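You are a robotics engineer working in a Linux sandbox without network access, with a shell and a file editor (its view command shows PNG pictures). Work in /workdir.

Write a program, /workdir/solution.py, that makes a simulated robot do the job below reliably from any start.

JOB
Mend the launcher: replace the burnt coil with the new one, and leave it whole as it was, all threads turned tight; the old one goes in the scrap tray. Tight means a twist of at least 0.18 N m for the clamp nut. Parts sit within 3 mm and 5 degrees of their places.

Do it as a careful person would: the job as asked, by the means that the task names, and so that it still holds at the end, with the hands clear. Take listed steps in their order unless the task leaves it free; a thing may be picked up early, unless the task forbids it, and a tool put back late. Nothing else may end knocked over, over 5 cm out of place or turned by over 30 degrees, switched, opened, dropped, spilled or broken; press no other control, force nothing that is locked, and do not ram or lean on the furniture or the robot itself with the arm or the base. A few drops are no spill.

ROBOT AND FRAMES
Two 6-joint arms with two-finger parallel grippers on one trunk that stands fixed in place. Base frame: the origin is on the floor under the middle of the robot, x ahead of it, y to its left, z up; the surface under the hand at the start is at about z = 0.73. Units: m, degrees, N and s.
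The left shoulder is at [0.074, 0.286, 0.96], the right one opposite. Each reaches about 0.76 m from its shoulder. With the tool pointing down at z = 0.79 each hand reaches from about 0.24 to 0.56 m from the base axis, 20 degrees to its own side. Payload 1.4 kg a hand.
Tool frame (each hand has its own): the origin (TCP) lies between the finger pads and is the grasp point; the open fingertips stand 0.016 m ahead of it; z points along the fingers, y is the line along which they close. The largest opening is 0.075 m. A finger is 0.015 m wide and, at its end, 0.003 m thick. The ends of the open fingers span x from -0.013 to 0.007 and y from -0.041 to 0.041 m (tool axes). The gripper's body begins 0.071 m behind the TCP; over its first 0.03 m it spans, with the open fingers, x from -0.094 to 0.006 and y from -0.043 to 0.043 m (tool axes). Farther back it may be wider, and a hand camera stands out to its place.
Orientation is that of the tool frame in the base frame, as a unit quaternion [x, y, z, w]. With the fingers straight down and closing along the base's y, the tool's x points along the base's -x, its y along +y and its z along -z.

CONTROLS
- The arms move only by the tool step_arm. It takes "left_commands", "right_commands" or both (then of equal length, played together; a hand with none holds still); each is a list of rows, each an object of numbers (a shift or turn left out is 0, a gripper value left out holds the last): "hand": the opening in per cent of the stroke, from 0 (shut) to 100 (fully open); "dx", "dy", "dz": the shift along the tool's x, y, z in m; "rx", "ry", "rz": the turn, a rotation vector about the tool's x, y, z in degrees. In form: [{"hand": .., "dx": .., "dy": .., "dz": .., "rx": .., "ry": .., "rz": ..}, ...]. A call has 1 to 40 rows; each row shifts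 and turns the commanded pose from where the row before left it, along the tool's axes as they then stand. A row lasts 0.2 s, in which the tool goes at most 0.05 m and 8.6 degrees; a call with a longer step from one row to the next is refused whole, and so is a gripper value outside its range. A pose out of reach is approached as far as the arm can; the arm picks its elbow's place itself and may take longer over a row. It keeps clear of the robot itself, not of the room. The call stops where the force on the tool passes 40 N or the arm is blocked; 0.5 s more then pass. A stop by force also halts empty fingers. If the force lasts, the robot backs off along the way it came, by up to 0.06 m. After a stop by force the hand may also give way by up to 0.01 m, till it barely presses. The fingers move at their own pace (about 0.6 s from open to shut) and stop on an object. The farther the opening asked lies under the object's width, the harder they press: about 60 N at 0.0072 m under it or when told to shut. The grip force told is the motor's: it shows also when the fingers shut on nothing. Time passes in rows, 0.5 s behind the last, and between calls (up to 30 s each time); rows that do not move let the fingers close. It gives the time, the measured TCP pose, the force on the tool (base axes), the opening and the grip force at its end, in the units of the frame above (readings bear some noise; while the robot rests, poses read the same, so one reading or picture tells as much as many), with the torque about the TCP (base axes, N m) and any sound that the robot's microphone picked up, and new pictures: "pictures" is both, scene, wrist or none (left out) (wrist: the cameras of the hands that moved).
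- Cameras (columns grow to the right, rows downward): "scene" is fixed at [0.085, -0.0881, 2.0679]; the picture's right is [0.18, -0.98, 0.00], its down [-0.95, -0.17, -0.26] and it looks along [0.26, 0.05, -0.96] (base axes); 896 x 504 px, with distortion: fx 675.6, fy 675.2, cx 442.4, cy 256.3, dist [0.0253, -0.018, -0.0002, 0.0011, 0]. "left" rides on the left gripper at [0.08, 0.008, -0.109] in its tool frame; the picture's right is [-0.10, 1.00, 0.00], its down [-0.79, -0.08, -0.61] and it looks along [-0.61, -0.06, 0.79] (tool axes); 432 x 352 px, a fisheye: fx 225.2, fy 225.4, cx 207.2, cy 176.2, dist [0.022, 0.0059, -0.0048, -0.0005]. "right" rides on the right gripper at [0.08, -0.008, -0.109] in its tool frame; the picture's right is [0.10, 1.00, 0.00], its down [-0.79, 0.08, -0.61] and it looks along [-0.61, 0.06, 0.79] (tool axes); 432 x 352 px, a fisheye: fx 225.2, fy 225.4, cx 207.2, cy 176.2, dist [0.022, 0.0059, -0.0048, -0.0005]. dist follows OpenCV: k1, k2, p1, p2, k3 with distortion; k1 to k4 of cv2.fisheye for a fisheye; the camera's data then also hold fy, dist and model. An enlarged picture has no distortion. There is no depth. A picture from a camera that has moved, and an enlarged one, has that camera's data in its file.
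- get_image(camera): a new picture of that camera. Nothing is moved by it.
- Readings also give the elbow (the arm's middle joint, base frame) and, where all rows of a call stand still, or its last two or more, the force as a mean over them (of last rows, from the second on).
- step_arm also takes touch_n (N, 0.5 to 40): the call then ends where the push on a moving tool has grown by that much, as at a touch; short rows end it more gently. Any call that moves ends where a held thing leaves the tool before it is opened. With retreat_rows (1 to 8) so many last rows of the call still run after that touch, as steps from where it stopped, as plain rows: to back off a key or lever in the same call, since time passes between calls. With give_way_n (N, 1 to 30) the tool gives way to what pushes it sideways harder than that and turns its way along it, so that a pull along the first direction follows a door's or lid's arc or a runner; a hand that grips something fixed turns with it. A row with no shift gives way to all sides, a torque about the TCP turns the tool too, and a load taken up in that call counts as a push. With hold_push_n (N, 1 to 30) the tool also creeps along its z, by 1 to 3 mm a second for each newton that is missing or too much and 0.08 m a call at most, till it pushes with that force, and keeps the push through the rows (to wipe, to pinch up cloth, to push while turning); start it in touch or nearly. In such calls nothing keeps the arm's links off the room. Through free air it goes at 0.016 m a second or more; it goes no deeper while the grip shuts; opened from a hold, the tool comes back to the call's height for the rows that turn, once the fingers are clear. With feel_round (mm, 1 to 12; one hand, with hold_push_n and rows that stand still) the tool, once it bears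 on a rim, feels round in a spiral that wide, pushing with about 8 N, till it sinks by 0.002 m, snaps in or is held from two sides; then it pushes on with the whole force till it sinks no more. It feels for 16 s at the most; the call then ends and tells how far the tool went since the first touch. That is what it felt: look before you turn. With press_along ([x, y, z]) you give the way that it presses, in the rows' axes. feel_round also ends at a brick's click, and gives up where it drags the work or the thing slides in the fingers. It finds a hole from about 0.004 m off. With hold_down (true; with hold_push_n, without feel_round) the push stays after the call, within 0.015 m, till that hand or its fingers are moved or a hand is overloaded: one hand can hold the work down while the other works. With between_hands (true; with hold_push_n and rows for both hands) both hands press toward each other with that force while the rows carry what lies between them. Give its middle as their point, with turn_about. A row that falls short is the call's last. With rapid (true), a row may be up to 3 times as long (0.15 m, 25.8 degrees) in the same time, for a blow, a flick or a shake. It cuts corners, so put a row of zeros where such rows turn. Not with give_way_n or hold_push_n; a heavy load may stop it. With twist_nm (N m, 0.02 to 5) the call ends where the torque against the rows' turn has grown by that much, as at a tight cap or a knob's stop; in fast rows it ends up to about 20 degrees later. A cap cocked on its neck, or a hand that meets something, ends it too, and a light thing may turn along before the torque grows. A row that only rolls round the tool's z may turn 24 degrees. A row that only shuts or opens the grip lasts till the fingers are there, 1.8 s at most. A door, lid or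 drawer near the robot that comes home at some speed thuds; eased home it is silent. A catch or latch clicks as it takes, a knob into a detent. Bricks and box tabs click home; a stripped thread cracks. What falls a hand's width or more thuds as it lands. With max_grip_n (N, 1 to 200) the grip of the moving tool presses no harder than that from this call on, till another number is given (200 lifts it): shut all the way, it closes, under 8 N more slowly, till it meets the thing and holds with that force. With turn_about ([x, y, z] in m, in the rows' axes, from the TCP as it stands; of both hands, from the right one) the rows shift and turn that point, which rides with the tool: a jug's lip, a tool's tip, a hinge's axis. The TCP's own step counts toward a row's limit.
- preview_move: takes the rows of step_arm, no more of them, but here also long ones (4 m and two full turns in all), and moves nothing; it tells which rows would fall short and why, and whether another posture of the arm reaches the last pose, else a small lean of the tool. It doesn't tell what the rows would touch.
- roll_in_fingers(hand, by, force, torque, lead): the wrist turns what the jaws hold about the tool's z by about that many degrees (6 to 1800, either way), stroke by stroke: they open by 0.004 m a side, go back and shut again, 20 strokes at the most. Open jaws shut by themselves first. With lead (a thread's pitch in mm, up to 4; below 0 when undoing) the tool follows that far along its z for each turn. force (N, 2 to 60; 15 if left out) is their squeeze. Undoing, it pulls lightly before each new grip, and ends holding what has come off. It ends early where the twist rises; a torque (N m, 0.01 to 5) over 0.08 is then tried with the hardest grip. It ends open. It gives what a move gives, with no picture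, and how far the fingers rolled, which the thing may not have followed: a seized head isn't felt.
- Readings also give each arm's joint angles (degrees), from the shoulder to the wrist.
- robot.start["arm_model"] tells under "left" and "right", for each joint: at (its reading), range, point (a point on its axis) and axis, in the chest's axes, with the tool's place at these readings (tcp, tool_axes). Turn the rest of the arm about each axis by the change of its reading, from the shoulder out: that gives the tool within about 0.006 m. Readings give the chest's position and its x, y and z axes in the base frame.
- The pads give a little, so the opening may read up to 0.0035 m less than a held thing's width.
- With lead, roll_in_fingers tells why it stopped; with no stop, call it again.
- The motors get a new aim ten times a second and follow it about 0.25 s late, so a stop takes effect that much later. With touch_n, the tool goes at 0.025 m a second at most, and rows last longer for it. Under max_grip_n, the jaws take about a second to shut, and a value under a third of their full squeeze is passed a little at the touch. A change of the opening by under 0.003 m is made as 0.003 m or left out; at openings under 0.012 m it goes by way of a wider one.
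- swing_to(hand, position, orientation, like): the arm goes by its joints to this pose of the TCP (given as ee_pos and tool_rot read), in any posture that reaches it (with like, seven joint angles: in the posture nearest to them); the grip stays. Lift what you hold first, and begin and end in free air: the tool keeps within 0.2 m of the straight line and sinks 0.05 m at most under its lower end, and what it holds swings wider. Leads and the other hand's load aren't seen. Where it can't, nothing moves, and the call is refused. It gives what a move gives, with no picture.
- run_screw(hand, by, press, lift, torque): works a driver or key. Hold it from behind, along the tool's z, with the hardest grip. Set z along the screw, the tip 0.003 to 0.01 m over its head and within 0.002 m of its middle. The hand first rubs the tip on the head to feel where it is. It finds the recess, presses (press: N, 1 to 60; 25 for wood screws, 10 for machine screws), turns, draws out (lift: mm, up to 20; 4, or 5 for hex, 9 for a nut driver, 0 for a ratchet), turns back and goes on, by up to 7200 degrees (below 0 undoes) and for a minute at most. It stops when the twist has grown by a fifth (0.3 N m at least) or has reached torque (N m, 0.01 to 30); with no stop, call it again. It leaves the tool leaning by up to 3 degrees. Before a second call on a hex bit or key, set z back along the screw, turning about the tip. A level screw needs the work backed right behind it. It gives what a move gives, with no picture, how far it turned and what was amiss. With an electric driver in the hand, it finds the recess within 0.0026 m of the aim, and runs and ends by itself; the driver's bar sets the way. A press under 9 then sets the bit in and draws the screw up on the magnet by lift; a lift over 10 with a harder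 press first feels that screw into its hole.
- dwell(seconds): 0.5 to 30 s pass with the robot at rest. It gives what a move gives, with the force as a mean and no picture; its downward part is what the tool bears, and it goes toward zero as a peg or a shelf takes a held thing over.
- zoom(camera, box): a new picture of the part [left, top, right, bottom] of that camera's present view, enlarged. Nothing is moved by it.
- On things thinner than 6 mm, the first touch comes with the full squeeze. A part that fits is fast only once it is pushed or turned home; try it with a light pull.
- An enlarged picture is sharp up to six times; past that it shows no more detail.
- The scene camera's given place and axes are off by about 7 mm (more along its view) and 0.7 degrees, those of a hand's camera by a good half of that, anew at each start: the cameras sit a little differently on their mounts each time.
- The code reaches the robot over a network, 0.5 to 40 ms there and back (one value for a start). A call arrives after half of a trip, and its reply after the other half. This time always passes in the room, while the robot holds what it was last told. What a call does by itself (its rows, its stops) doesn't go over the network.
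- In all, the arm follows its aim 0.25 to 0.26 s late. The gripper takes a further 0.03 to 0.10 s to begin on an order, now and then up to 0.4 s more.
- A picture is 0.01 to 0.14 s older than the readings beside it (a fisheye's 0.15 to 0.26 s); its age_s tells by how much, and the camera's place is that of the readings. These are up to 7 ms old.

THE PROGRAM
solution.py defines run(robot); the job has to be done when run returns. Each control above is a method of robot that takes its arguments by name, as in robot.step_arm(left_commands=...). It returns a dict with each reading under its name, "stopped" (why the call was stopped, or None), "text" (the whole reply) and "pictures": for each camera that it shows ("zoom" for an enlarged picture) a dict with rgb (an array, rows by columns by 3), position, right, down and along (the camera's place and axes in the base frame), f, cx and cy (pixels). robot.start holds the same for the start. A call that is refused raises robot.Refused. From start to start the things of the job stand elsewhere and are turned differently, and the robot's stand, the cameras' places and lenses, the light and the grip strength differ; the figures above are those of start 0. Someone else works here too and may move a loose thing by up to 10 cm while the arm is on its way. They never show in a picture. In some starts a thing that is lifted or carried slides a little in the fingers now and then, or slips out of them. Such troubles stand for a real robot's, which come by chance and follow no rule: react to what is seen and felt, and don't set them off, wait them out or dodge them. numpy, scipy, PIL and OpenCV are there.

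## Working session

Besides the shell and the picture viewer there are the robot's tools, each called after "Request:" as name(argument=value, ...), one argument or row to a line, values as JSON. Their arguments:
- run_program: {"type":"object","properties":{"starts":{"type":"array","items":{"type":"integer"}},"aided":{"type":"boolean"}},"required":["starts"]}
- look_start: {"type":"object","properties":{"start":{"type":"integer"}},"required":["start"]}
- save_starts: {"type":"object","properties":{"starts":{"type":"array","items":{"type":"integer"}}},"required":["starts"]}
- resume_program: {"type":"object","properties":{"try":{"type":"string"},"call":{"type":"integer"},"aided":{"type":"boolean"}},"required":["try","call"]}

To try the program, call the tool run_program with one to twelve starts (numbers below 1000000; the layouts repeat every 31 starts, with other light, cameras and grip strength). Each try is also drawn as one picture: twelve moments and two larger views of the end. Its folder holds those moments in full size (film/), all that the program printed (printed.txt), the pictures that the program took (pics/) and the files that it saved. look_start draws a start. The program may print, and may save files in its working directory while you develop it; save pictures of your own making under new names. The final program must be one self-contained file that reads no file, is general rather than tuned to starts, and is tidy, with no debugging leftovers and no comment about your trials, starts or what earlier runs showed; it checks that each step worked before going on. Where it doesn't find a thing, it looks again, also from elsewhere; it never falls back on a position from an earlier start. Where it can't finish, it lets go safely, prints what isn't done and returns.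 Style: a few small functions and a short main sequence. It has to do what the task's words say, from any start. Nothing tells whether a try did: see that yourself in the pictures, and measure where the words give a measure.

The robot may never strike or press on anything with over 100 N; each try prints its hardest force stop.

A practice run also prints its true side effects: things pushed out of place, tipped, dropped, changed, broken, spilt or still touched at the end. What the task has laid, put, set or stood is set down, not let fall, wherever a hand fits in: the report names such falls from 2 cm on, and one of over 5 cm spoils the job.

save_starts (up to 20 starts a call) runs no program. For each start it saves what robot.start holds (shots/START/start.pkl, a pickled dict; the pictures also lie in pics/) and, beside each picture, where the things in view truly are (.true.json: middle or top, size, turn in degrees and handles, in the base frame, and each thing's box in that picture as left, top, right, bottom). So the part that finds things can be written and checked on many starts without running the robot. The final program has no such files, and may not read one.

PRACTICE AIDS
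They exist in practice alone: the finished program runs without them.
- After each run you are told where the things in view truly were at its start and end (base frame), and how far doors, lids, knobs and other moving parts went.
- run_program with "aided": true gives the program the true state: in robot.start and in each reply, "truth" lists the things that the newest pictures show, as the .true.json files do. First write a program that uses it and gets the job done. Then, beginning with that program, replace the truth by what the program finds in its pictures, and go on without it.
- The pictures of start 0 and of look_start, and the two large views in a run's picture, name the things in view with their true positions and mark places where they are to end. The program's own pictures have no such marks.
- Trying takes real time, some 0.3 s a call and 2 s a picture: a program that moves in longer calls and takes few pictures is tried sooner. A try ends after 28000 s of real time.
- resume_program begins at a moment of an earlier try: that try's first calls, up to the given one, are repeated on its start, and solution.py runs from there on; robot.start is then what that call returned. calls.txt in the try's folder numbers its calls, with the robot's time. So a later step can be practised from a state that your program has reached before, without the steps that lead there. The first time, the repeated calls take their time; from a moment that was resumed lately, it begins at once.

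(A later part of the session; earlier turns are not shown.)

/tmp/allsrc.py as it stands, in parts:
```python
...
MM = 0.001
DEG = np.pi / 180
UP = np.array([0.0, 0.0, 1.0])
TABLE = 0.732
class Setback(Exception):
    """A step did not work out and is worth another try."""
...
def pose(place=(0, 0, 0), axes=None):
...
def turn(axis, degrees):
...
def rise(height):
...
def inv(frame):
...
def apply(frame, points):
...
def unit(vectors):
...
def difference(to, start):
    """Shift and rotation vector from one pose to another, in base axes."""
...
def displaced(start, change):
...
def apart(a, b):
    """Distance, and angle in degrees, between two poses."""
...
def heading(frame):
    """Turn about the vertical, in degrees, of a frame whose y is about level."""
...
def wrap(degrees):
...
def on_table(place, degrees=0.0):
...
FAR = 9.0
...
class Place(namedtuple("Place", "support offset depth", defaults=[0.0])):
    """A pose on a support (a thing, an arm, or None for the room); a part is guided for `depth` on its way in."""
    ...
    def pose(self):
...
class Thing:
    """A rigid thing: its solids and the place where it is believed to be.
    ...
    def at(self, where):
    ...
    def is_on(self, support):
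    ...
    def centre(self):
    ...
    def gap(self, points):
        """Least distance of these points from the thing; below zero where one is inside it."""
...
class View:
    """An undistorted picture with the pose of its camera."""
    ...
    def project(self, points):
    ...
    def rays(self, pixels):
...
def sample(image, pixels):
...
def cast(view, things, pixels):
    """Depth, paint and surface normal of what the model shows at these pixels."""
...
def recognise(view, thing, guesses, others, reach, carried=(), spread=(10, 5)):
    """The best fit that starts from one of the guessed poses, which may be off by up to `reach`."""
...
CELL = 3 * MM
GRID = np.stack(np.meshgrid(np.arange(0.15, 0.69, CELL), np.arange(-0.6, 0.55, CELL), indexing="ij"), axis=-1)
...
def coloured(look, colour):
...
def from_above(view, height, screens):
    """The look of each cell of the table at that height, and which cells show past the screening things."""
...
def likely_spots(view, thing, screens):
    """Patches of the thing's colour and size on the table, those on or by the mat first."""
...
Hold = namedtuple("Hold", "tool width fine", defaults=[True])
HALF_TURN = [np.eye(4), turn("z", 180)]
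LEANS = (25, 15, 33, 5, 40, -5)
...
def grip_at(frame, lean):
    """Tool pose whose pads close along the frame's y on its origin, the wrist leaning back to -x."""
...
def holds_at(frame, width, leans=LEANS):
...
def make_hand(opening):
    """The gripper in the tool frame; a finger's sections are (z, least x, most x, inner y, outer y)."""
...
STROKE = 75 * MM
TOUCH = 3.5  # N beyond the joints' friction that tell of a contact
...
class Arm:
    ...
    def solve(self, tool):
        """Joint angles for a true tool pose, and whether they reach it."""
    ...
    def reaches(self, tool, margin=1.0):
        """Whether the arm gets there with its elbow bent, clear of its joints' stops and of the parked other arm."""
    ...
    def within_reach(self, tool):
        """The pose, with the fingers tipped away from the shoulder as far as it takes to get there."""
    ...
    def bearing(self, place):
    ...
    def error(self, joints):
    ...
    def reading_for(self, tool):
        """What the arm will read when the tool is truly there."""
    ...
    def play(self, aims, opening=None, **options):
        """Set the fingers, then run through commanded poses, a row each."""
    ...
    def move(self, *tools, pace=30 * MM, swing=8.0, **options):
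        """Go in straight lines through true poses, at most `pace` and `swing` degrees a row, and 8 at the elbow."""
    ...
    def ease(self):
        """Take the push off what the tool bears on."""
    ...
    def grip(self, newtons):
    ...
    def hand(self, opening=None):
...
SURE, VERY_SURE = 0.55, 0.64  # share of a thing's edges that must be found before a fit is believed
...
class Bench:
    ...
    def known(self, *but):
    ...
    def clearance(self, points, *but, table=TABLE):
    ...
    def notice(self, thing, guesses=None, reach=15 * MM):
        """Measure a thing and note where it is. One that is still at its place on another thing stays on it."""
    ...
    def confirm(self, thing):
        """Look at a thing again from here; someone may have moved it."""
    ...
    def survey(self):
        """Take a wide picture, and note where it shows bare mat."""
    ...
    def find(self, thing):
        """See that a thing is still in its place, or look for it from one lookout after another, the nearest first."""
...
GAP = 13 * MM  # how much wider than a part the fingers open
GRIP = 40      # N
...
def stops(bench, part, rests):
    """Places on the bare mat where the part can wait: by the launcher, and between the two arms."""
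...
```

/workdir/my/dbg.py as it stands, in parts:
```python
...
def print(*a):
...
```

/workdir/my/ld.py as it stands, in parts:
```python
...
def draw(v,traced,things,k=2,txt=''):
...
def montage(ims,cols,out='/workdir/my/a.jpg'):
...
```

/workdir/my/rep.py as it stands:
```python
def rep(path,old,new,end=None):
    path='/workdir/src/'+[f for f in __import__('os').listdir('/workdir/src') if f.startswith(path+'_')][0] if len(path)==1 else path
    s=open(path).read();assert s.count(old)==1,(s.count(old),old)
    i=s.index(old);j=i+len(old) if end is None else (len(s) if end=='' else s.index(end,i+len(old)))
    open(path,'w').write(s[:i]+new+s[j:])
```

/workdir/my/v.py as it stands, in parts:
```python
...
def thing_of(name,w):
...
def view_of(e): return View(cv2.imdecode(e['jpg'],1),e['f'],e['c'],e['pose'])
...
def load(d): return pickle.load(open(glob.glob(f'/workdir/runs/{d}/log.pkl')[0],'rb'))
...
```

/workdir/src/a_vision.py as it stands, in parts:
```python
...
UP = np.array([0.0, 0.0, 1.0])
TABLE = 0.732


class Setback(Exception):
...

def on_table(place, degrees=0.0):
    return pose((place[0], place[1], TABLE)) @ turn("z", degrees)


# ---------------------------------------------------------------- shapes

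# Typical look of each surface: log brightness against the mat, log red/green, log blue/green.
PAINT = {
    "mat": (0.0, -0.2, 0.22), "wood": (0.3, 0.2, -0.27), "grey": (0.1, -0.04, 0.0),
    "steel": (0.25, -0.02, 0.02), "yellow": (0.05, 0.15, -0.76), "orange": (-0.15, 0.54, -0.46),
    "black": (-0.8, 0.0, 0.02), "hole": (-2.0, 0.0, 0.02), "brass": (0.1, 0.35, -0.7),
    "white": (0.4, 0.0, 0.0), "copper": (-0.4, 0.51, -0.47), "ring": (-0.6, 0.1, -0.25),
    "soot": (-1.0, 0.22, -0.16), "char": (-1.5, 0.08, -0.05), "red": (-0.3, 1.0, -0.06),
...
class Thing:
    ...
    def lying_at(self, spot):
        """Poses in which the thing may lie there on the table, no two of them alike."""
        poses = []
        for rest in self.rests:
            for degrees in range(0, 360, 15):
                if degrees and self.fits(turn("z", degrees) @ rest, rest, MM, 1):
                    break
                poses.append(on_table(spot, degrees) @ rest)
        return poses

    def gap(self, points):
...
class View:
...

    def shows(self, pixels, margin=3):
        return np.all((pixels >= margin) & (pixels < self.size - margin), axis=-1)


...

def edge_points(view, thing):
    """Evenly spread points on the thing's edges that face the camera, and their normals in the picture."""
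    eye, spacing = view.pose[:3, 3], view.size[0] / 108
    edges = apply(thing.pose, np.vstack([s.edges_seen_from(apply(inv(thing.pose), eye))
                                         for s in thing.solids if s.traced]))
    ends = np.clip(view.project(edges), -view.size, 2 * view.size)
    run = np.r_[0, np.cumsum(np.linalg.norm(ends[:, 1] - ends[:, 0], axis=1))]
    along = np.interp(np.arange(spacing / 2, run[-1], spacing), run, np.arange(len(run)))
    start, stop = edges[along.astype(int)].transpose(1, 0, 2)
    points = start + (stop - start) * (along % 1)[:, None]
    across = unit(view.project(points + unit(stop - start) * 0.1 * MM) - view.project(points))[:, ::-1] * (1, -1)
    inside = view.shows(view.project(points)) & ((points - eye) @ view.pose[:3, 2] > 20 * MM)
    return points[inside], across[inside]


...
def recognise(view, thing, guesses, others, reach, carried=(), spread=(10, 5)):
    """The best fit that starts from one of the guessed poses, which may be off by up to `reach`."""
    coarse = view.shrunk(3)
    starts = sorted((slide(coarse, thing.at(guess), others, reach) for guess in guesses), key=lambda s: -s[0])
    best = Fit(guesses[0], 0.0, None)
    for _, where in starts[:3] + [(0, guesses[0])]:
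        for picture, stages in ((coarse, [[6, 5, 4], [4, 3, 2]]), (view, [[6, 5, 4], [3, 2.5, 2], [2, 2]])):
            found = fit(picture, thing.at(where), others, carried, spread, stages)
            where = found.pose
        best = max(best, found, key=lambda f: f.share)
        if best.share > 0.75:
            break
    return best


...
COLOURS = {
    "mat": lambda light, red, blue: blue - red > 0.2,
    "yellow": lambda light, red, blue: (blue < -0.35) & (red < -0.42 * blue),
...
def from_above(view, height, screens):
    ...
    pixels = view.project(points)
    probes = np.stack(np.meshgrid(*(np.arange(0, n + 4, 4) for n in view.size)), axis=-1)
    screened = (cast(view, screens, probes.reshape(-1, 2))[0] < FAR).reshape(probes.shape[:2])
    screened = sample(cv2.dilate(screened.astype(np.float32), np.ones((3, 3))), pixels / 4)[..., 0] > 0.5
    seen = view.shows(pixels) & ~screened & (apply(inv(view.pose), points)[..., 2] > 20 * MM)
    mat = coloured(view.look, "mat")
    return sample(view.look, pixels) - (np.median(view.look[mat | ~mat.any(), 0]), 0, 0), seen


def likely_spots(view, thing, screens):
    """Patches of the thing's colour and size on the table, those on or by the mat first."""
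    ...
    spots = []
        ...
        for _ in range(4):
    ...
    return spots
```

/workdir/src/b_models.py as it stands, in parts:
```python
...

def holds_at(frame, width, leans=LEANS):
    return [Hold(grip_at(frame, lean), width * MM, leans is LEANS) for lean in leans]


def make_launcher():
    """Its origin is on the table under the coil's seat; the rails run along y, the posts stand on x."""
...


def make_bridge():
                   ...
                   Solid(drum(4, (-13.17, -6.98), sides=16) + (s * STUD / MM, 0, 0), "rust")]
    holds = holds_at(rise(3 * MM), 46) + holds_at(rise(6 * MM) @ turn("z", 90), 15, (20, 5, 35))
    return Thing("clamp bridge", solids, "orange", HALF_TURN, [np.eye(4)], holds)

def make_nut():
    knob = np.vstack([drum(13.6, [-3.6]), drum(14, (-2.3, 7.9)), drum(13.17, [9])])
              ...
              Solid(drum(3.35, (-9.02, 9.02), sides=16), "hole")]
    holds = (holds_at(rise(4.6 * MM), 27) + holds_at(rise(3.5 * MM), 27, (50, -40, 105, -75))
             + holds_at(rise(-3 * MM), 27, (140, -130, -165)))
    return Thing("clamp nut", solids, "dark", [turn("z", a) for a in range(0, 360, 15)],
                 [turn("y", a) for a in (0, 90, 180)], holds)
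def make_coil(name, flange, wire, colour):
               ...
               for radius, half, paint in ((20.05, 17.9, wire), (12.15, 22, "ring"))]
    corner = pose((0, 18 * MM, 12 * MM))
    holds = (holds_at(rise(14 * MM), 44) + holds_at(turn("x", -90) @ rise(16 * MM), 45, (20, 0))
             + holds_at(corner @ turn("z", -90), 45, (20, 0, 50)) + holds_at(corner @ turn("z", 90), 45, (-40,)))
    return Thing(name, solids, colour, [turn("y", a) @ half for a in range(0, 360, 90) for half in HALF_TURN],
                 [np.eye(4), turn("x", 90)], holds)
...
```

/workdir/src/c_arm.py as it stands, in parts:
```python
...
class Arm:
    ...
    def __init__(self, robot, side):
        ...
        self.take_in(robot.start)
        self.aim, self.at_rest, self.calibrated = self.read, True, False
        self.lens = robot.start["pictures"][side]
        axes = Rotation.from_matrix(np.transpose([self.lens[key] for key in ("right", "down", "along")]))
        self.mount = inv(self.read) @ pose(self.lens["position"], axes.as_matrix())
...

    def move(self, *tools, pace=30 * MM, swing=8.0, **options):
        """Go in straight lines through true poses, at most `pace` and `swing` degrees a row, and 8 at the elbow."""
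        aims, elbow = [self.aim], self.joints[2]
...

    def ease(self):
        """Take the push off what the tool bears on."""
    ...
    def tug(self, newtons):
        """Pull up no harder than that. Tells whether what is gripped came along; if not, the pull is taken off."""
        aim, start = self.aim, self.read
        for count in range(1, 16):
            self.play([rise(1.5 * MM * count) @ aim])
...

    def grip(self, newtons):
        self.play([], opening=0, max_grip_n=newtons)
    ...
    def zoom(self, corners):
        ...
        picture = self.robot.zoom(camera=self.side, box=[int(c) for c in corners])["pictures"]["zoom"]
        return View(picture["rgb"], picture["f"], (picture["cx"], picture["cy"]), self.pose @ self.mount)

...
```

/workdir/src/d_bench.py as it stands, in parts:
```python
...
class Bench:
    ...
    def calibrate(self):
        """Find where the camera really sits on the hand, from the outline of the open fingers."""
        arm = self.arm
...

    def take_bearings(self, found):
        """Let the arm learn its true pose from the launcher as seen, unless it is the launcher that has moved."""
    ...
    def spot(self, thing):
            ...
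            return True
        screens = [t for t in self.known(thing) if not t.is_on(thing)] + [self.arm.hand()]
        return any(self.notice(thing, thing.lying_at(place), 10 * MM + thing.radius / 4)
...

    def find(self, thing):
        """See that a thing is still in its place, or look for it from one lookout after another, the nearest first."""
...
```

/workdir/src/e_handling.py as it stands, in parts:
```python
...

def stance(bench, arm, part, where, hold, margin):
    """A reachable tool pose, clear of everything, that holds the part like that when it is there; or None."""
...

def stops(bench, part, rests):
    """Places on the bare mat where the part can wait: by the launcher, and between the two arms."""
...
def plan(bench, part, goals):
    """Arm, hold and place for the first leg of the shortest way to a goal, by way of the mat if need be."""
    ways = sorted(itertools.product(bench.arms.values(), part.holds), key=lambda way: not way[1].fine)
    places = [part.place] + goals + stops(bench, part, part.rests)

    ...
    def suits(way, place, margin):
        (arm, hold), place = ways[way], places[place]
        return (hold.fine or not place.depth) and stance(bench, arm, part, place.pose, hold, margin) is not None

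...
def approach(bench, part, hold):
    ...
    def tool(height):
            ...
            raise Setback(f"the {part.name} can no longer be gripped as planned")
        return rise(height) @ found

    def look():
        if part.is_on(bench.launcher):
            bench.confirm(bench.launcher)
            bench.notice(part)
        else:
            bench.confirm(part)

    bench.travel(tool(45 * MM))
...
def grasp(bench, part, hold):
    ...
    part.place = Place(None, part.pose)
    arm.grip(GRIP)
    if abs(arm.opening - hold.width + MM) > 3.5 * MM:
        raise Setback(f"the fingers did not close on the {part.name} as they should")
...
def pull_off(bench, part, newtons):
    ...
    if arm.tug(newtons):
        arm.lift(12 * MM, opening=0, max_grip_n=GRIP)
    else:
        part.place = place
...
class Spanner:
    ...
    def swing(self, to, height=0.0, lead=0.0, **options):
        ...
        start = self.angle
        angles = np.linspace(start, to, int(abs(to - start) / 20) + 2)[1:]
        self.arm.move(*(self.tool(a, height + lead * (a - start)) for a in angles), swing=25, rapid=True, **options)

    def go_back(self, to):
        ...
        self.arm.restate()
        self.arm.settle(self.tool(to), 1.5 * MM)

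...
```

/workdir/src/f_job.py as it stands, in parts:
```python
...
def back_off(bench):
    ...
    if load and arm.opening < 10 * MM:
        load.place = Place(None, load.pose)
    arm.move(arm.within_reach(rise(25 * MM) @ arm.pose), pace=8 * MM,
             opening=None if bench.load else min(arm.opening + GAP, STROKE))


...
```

```bash
cd /workdir; mkdir -p old/v020; cp src/*.py old/v020/; cd my; cat > /tmp/e3.py <<'E'
from rep import rep
# ---- vision
rep('a','''def on_table(place, degrees=0.0):
    return pose((place[0], place[1], TABLE)) @ turn("z", degrees)
''','''def on_table(place, degrees=0.0):
    return pose((place[0], place[1], TABLE)) @ turn("z", degrees)


def upward(tool):
    """The steepest way along the pads: straight up, unless the fingers close along a slant."""
    return unit(UP - tool[2, 1] * tool[:3, 1])


def above(tool, height):
    return pose(upward(tool) * height) @ tool
''')
rep('a','''        """Poses in which the thing may lie there on the table, no two of them alike."""''','''        """Poses in which the thing may lie on a level surface there, no two of them alike."""''')
rep('a','''                poses.append(on_table(spot, degrees) @ rest)
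        return poses
''','''                poses.append(pose(spot) @ turn("z", degrees) @ rest)
        return poses

    def tumbled_at(self, spot):
        """Poses turned every which way, as after a fall."""
        turns = Rotation.from_quat(DICE.normal(size=(2400 // len(self.likes), 4)))
        return [pose(spot) @ self.rests[0] @ pose(axes=axes) for axes in turns.as_matrix()]
''')
rep('a','''TABLE = 0.732
''','''TABLE = 0.732
DICE = np.random.default_rng(0)
''')
rep('a','''    def shows(self, pixels, margin=3):''','''    def pixels(self, step):
        return np.stack(np.meshgrid(*(np.arange(0, n + step, step) for n in self.size)), axis=-1)

    def shows(self, pixels, margin=3):''')
rep('a','''def edge_points(view, thing):''','''def covered(view, things, pixels):
    return (cast(view, things, pixels.reshape(-1, 2))[0] < FAR).reshape(pixels.shape[:-1])


def edge_points(view, thing):''')
rep('a','starts[:3] + [(0, guesses[0])]','starts[:3 + len(guesses) // 40] + [(0, guesses[0])]')
rep('a','''    probes = np.stack(np.meshgrid(*(np.arange(0, n + 4, 4) for n in view.size)), axis=-1)
''','''    screened = cv2.dilate(covered(view, screens, view.pixels(4)).astype(np.float32), np.ones((3, 3)))
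    seen = (view.shows(pixels) & (sample(screened, pixels / 4)[..., 0] < 0.5)
            & (apply(inv(view.pose), points)[..., 2] > 20 * MM))
''','    mat = coloured(view.look')
rep('a','blue - red > 0.2,','blue - red > 0.17,')
rep('a','''def likely_spots(view, thing, screens):''','''def likely_spots(view, thing, screens, grounds):
    """Where on the table or the grounds there are patches of the thing's colour and size, the likeliest first."""
    height = min(apply(thing.rests[0], thing.middle)[2], 25 * MM)
    look, seen = from_above(view, height, screens)
    patches = np.dstack([coloured(look, thing.colour) & seen, coloured(look, "mat") & seen]).astype(np.float32)
    inner, outer = (cv2.GaussianBlur(patches, (0, 0), k * thing.radius / CELL) for k in (0.4, 1.2))
    nearby = np.exp(-np.sum((GRID - thing.centre[:2]) ** 2, axis=-1) / 0.15 ** 2) if thing.place else 0
    merit = (inner[..., 0] - outer[..., 0]) * (0.15 + outer[..., 1] + nearby)
    spots = []
    while merit.max() > 0.01 and len(spots) < 4:
        spot = GRID.reshape(-1, 2)[merit.argmax()]
        for _ in range(4):
            near = np.linalg.norm(GRID - spot, axis=-1) < 1.2 * thing.radius
            spot, merit[near] = np.average(GRID[near], axis=0, weights=patches[near, 0] + 1e-6), 0
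        if all(np.linalg.norm(spot - other[:2]) > thing.radius / 2 for other in spots):
            spots.append(np.r_[spot, TABLE + height])
    return [footing(view, spot, height, grounds) for spot in spots]


def footing(view, point, height, grounds):
    """The spot on the table or the grounds under a thing that shows at this point and is that high at its middle."""
    eye, pixel = view.pose[:3, 3], view.project([point])
    ray = view.rays(pixel)[0]
    level = max(TABLE, eye[2] + cast(view, grounds, pixel)[0][0] * ray[2])
    return eye + ray * (level + height - eye[2]) / ray[2] - UP * height
''','')
# ---- models
rep('b','''def holds_at(frame, width, leans=LEANS):''','''def holds_at(height, width):
    """The good grips, from above at that height."""
    return [Hold(grip_at(rise(height * MM), lean), width * MM) for lean in LEANS]


def holds_round(point, axis, width):
    """Makeshift grips for a part that has fallen: from all round a point, closing along that axis."""
    frames = [pose(np.multiply(point, MM)) @ turn("z", 90 * (axis == "x")) @ half for half in HALF_TURN]
    return [Hold(grip_at(frame, lean), width * MM, False) for frame in frames for lean in range(0, 360, 20)]


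''','def make_launcher')
rep('b','''    holds = holds_at(rise(3 * MM), 46)''','''    holds = holds_at(3, 46) + holds_round((0, 0, 0), "y", 46) + holds_round((0, 17, 4), "x", 15)
    return Thing("clamp bridge", solids, "orange", HALF_TURN, [turn("x", a) for a in (0, 90, 180)], holds)


''','def make_nut')
rep('b','''    holds = (holds_at(rise(4.6 * MM), 27)''','''    holds = holds_at(4.6, 27) + holds_round((0, 0, 3.5), "y", 27) + holds_round((0, 0, -2), "y", 27)
''','    return Thing("clamp nut"')
rep('b','''    corner = pose((0, 18 * MM, 12 * MM))''','''    holds = holds_at(14, 44) + holds_round((12, 0, 12), "y", 44) + holds_round((0, 18, 12), "x", 45)
''','    return Thing(name, solids')
# ---- arm
rep('c','''        self.aim, self.at_rest, self.calibrated = self.read, True, False
        self.lens = robot.start["pictures"][side]
''','''        self.aim, self.at_rest, self.calibrated = self.read, True, False
        self.lens, self.white = robot.start["pictures"][side], np.ones(3)
''')
rep('c','return View(picture["rgb"], picture["f"]','return View(picture["rgb"] / self.white, picture["f"]')
rep('c','''        """Go in straight lines through true poses, at most''','''        """Go in straight lines through true poses. The tool would stray from them if the joints turned fast."""
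        aims, joints = [self.aim], self.joints
        for tool in tools:
            before, joints = joints, self.solve(tool)[0]
            start, end = aims[-1], displaced(tool, -self.error(joints))
            rows = int(max(*apart(end, start) / (pace, 8), *np.abs(joints - before)[1:5] / (4 * DEG))) + 1
            aims += [displaced(start, difference(end, start) * (i + 1) / rows) for i in range(rows)]
        self.play(aims[1:], **options)

    def lift(self, height, **options):
        self.move(above(self.pose, height), pace=8 * MM, **options)

    def settle(self, tool):
        """Nudge the command till the soft, sticky joints have really brought the tool there."""
        goal = self.reading_for(tool)
        for _ in range(4):
            if apart(goal, self.read)[0] > 7 * MM:
                raise Setback(f"the {self.side} hand is held up")
            if any(apart(goal, self.read) > (1.3 * MM, 0.8)):
                self.play([displaced(self.aim, 0.75 * difference(goal, self.read))])

    def descend(self, tool, stride, steer=True):
        """Go down to a true pose in even strides, which keeps the joints' lag steady, steering onto the line to it.

        Tells whether the tool came to bear on something first.
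        """
        goal, limit, down = self.reading_for(tool), max(self.force[2], 1) + TOUCH, np.r_[-upward(tool), 0, 0, 0]
        for count in range(int(difference(goal, self.read) @ down / stride) + 6):
            miss = difference(goal, self.read)
            if miss @ down < 0.7 * MM or self.force[2] > limit:
                break
            step = down * np.clip(miss @ down, MM, stride) + (miss - miss @ down * down) * steer * (0.5 if count else 0.8)
            self.play([displaced(self.aim, step / max(1, *apart(goal, self.read) / (40 * MM, 8)))])
        return self.force[2] > limit

''','    def ease(')
rep('c','def move(self, *tools, pace=30 * MM, swing=8.0, **options):','def move(self, *tools, pace=30 * MM, **options):')
rep('c','''        aim, start = self.aim, self.read
        for count in range(1, 16):''','''        aim = self.aim
        for height in (1.5, 3, 4.5, 6, 8, 10, 13, 16, 19):
            self.play([rise(height * MM) @ aim])
            if self.force[2] < -newtons:
                self.play([aim])
                return False
        return True

''','    def grip(')
# ---- bench
rep('d','''        """Find where the camera really sits on the hand, from the outline of the open fingers."""''','''        """Find where the camera really sits on the hand from the fingers' outline, and its tint from their grey."""
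        arm = self.arm
        arm.play([], opening=STROKE)
        view = arm.view(arm.pose[:3, 3], 52 * MM)
        found = recognise(view, arm.hand(), [arm.pose], [], 12 * MM, spread=(5, 0.4))
        if found.share > SURE:
            arm.mount, arm.calibrated = inv(found.pose) @ arm.pose @ arm.mount, True
            pixels = view.pixels(8)
            grey = np.median(sample(view.rgb, pixels)[covered(view, [arm.hand().at(found.pose)], pixels)], axis=0)
            arm.white = grey / grey.mean()

''','    def take_bearings')
rep('d','''        screens = [t for t in self.known(thing) if not t.is_on(thing)] + [self.arm.hand()]''','''        grounds = [t for t in (self.launcher, self.tray) if t.place and thing.holds]
        screens = [t for t in self.known(thing, *grounds) if not t.is_on(thing)] + [self.arm.hand()]
        spots = likely_spots(self.survey(), thing, screens, grounds)
        ways = [thing.lying_at, thing.tumbled_at] if thing.place and thing.holds else [thing.lying_at]
        return any(self.notice(thing, way(spot), 10 * MM + thing.radius / 4) for way in ways for spot in spots)

''','    def find(')
# ---- handling
rep('e','''def stance(bench, arm, part, where, hold, margin):''','''def tools_for(part, where, hold):
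    """The tool poses, pointing more or less down, that hold the part like that when it is there."""
    return [tool for tool in (where @ like @ hold.tool for like in part.likes) if tool[2, 2] < -0.55]


def stance(bench, arm, part, where, hold, margin):
    """One of those that the arm reaches, clear of everything; or None."""
    natural = arm.bearing(where[:3, 3]) / 2
    tools = sorted(tools_for(part, where, hold), key=lambda t: abs(wrap(heading(t) - natural)) + 900 * abs(t[2, 1]))
    fingers = np.vstack([arm.hand(hold.width + extra).points for extra in (0, GAP)])
    table = min(TABLE, apply(where, part.points)[:, 2].min()) - (5 * MM if part.is_on(arm) else 0)
    for tool in tools[:13]:
        clear = all(bench.clearance(apply(above(tool, h * MM), fingers), part, table=table) > (2.5 * margin - 1) * MM
                    for h in (0, 15, 35, 60))
        if clear and arm.reaches(tool, margin) and arm.reaches(above(tool, 50 * MM), margin / 2):
            return tool
    return None


def choice_of_holds(part):
    """The good holds, then those makeshift ones that leave the fingers room on the part, the most upright first."""
    def slant(hold):
        return min(((tool @ turn("y", 20))[2, 2] for tool in tools_for(part, part.pose, hold)), default=0)

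    makeshift = [hold for hold in part.holds if not hold.fine
                 and part.gap(apply(part.pose @ hold.tool, make_hand(round(hold.width / MM) + 6).points)) > 1.5 * MM]
    return [hold for hold in part.holds if hold.fine] + sorted(makeshift, key=lambda h: slant(h) + 0.1 * DICE.random())


''','def stops(')
rep('e','''    ways = sorted(itertools.product(bench.arms.values(), part.holds), key=lambda way: not way[1].fine)
''','''    ways = sorted(itertools.product(bench.arms.values(), choice_of_holds(part)), key=lambda way: not way[1].fine)
''')
rep('e','''        return (hold.fine or not place.depth) and stance(''','''        return (hold.fine or not place.support) and stance(''')
rep('e','''        return rise(height) @ found

    def look():
        if part.is_on(bench.launcher):
            bench.confirm(bench.launcher)
            bench.notice(part)
        else:
            bench.confirm(part)
''','''        return above(found, height)

    def look():
        if bench.launcher.gap(apply(part.pose, part.points)) < 15 * MM:
            bench.confirm(bench.launcher)
        if not (part.is_on(bench.launcher) and not bench.notice(part)):
            bench.confirm(part)
''')
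rep('e','''        if not (part.is_on(bench.launcher) and not bench.notice(part)):
            bench.confirm(part)
''','''        if part.is_on(bench.launcher):
            bench.notice(part)
        else:
            bench.confirm(part)
''')
rep('e','''        arm.lift(12 * MM, opening=0, max_grip_n=GRIP)
''','''        arm.grip(GRIP)
''')
rep('e','''        angles = np.linspace(start, to, int(abs(to - start) / 20) + 2)[1:]
        self.arm.move(*(self.tool(a, height + lead * (a - start)) for a in angles), swing=25, rapid=True, **options)
''','''        angles = np.linspace(start, to, int(abs(to - start) / 23) + 2)[1:]
        self.arm.move(*(self.tool(a, height + lead * (a - start)) for a in angles), **options)
''')
rep('e','self.arm.settle(self.tool(to), 1.5 * MM)','self.arm.settle(self.tool(to))')
# ---- job
rep('f','''        load.place = Place(None, load.pose)
    arm.move(arm.within_reach(rise(25 * MM) @ arm.pose), pace=8 * MM,
             opening=None if bench.load else min(arm.opening + GAP, STROKE))
''','''        load.place = Place(None, on_table(load.centre, heading(load.pose)) @ load.rests[0])
    arm.lift(25 * MM, opening=None if bench.load else min(arm.opening + GAP, STROKE))
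''')
E
PYTHONPATH=. python3 /tmp/e3.py && cat > /tmp/t.py <<'E'
from v import *
L={e['n']:e for e in load('020_start36') if 'jpg' in e}
e=L[363];v=view_of(e);O={n+str(i):thing_of(n,e['w']).at(p) for i,(n,p) in enumerate(e['others'])}
t=[o for o in O.values() if o.name=='burnt coil'][0];gr=[o for o in O.values() if o.name in('launcher','scrap tray')];sc=[o for o in O.values() if o is not t and o not in gr]
sp=likely_spots(v,t,sc,gr);print(np.array(sp)*1e3)
v=view_of(L[361]);ims=[]
for k in range(4):
    t0=time.time();f=recognise(v,t,t.tumbled_at(sp[0]),gr+sc,.02);print(f.share,f.pose[:3,3]*1e3,time.time()-t0);g=t.at(f.pose);ims.append(draw(v,[g],[g]+gr+sc,1))
montage(ims,4);pickle.dump(f.pose,open('/tmp/p.pkl','wb'))
E
PYTHONPATH=. python3 /tmp/t.py
```

```text
Traceback (most recent call last):
  File "/tmp/t.py", line 1, in <module>
    from v import *
  File "/workdir/my/v.py", line 3, in <module>
    from ld import *
  File "/workdir/my/ld.py", line 7, in <module>
    exec(compile(_src,'/tmp/allsrc.py','exec'))
    ~~~~^^^^^^^^^^^^^^^^^^^^^^^^^^^^^^^^^^^^^^^
  File "/tmp/allsrc.py", line 12, in <module>
    import cv2
ModuleNotFoundError: No module named 'cv2'
```

```bash
cd /workdir; ls; ls src my; wc -l src/*.py
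```

```text
my
old
pics
runs
shots
solution.py
src
start0
my:
_head.py
a.jpg
a.png
b.jpg
ba.py
ba1.pkl
ba2.py
ba_b.py
ba_c.py
ba_coil.py
ba_fing.py
ba_l.py
ba_nut.py
build.sh
cr.py
dbg.py
dev.py
exp1.py
exp10.py
exp2.py
exp3.py
exp4.py
exp5.py
exp6.py
exp7.py
exp8.py
exp9.py
fing.py
head.py
head1.py
kin.py
l.sh
lay.py
ld.py
lib0.py
lift.py
m.py
mat.py
model0.py
none.py
pairs.py
pl.py
pl2.py
reg.py
rep.py
s.sh
sc0.jpg
sc12.jpg
sc24.jpg
sp.py
tug.py
v.py
w.py

src:
a_vision.py
b_models.py
c_arm.py
d_bench.py
e_handling.py
f_job.py
  474 src/a_vision.py
  104 src/b_models.py
  246 src/c_arm.py
  188 src/d_bench.py
  351 src/e_handling.py
  109 src/f_job.py
 1472 total
```

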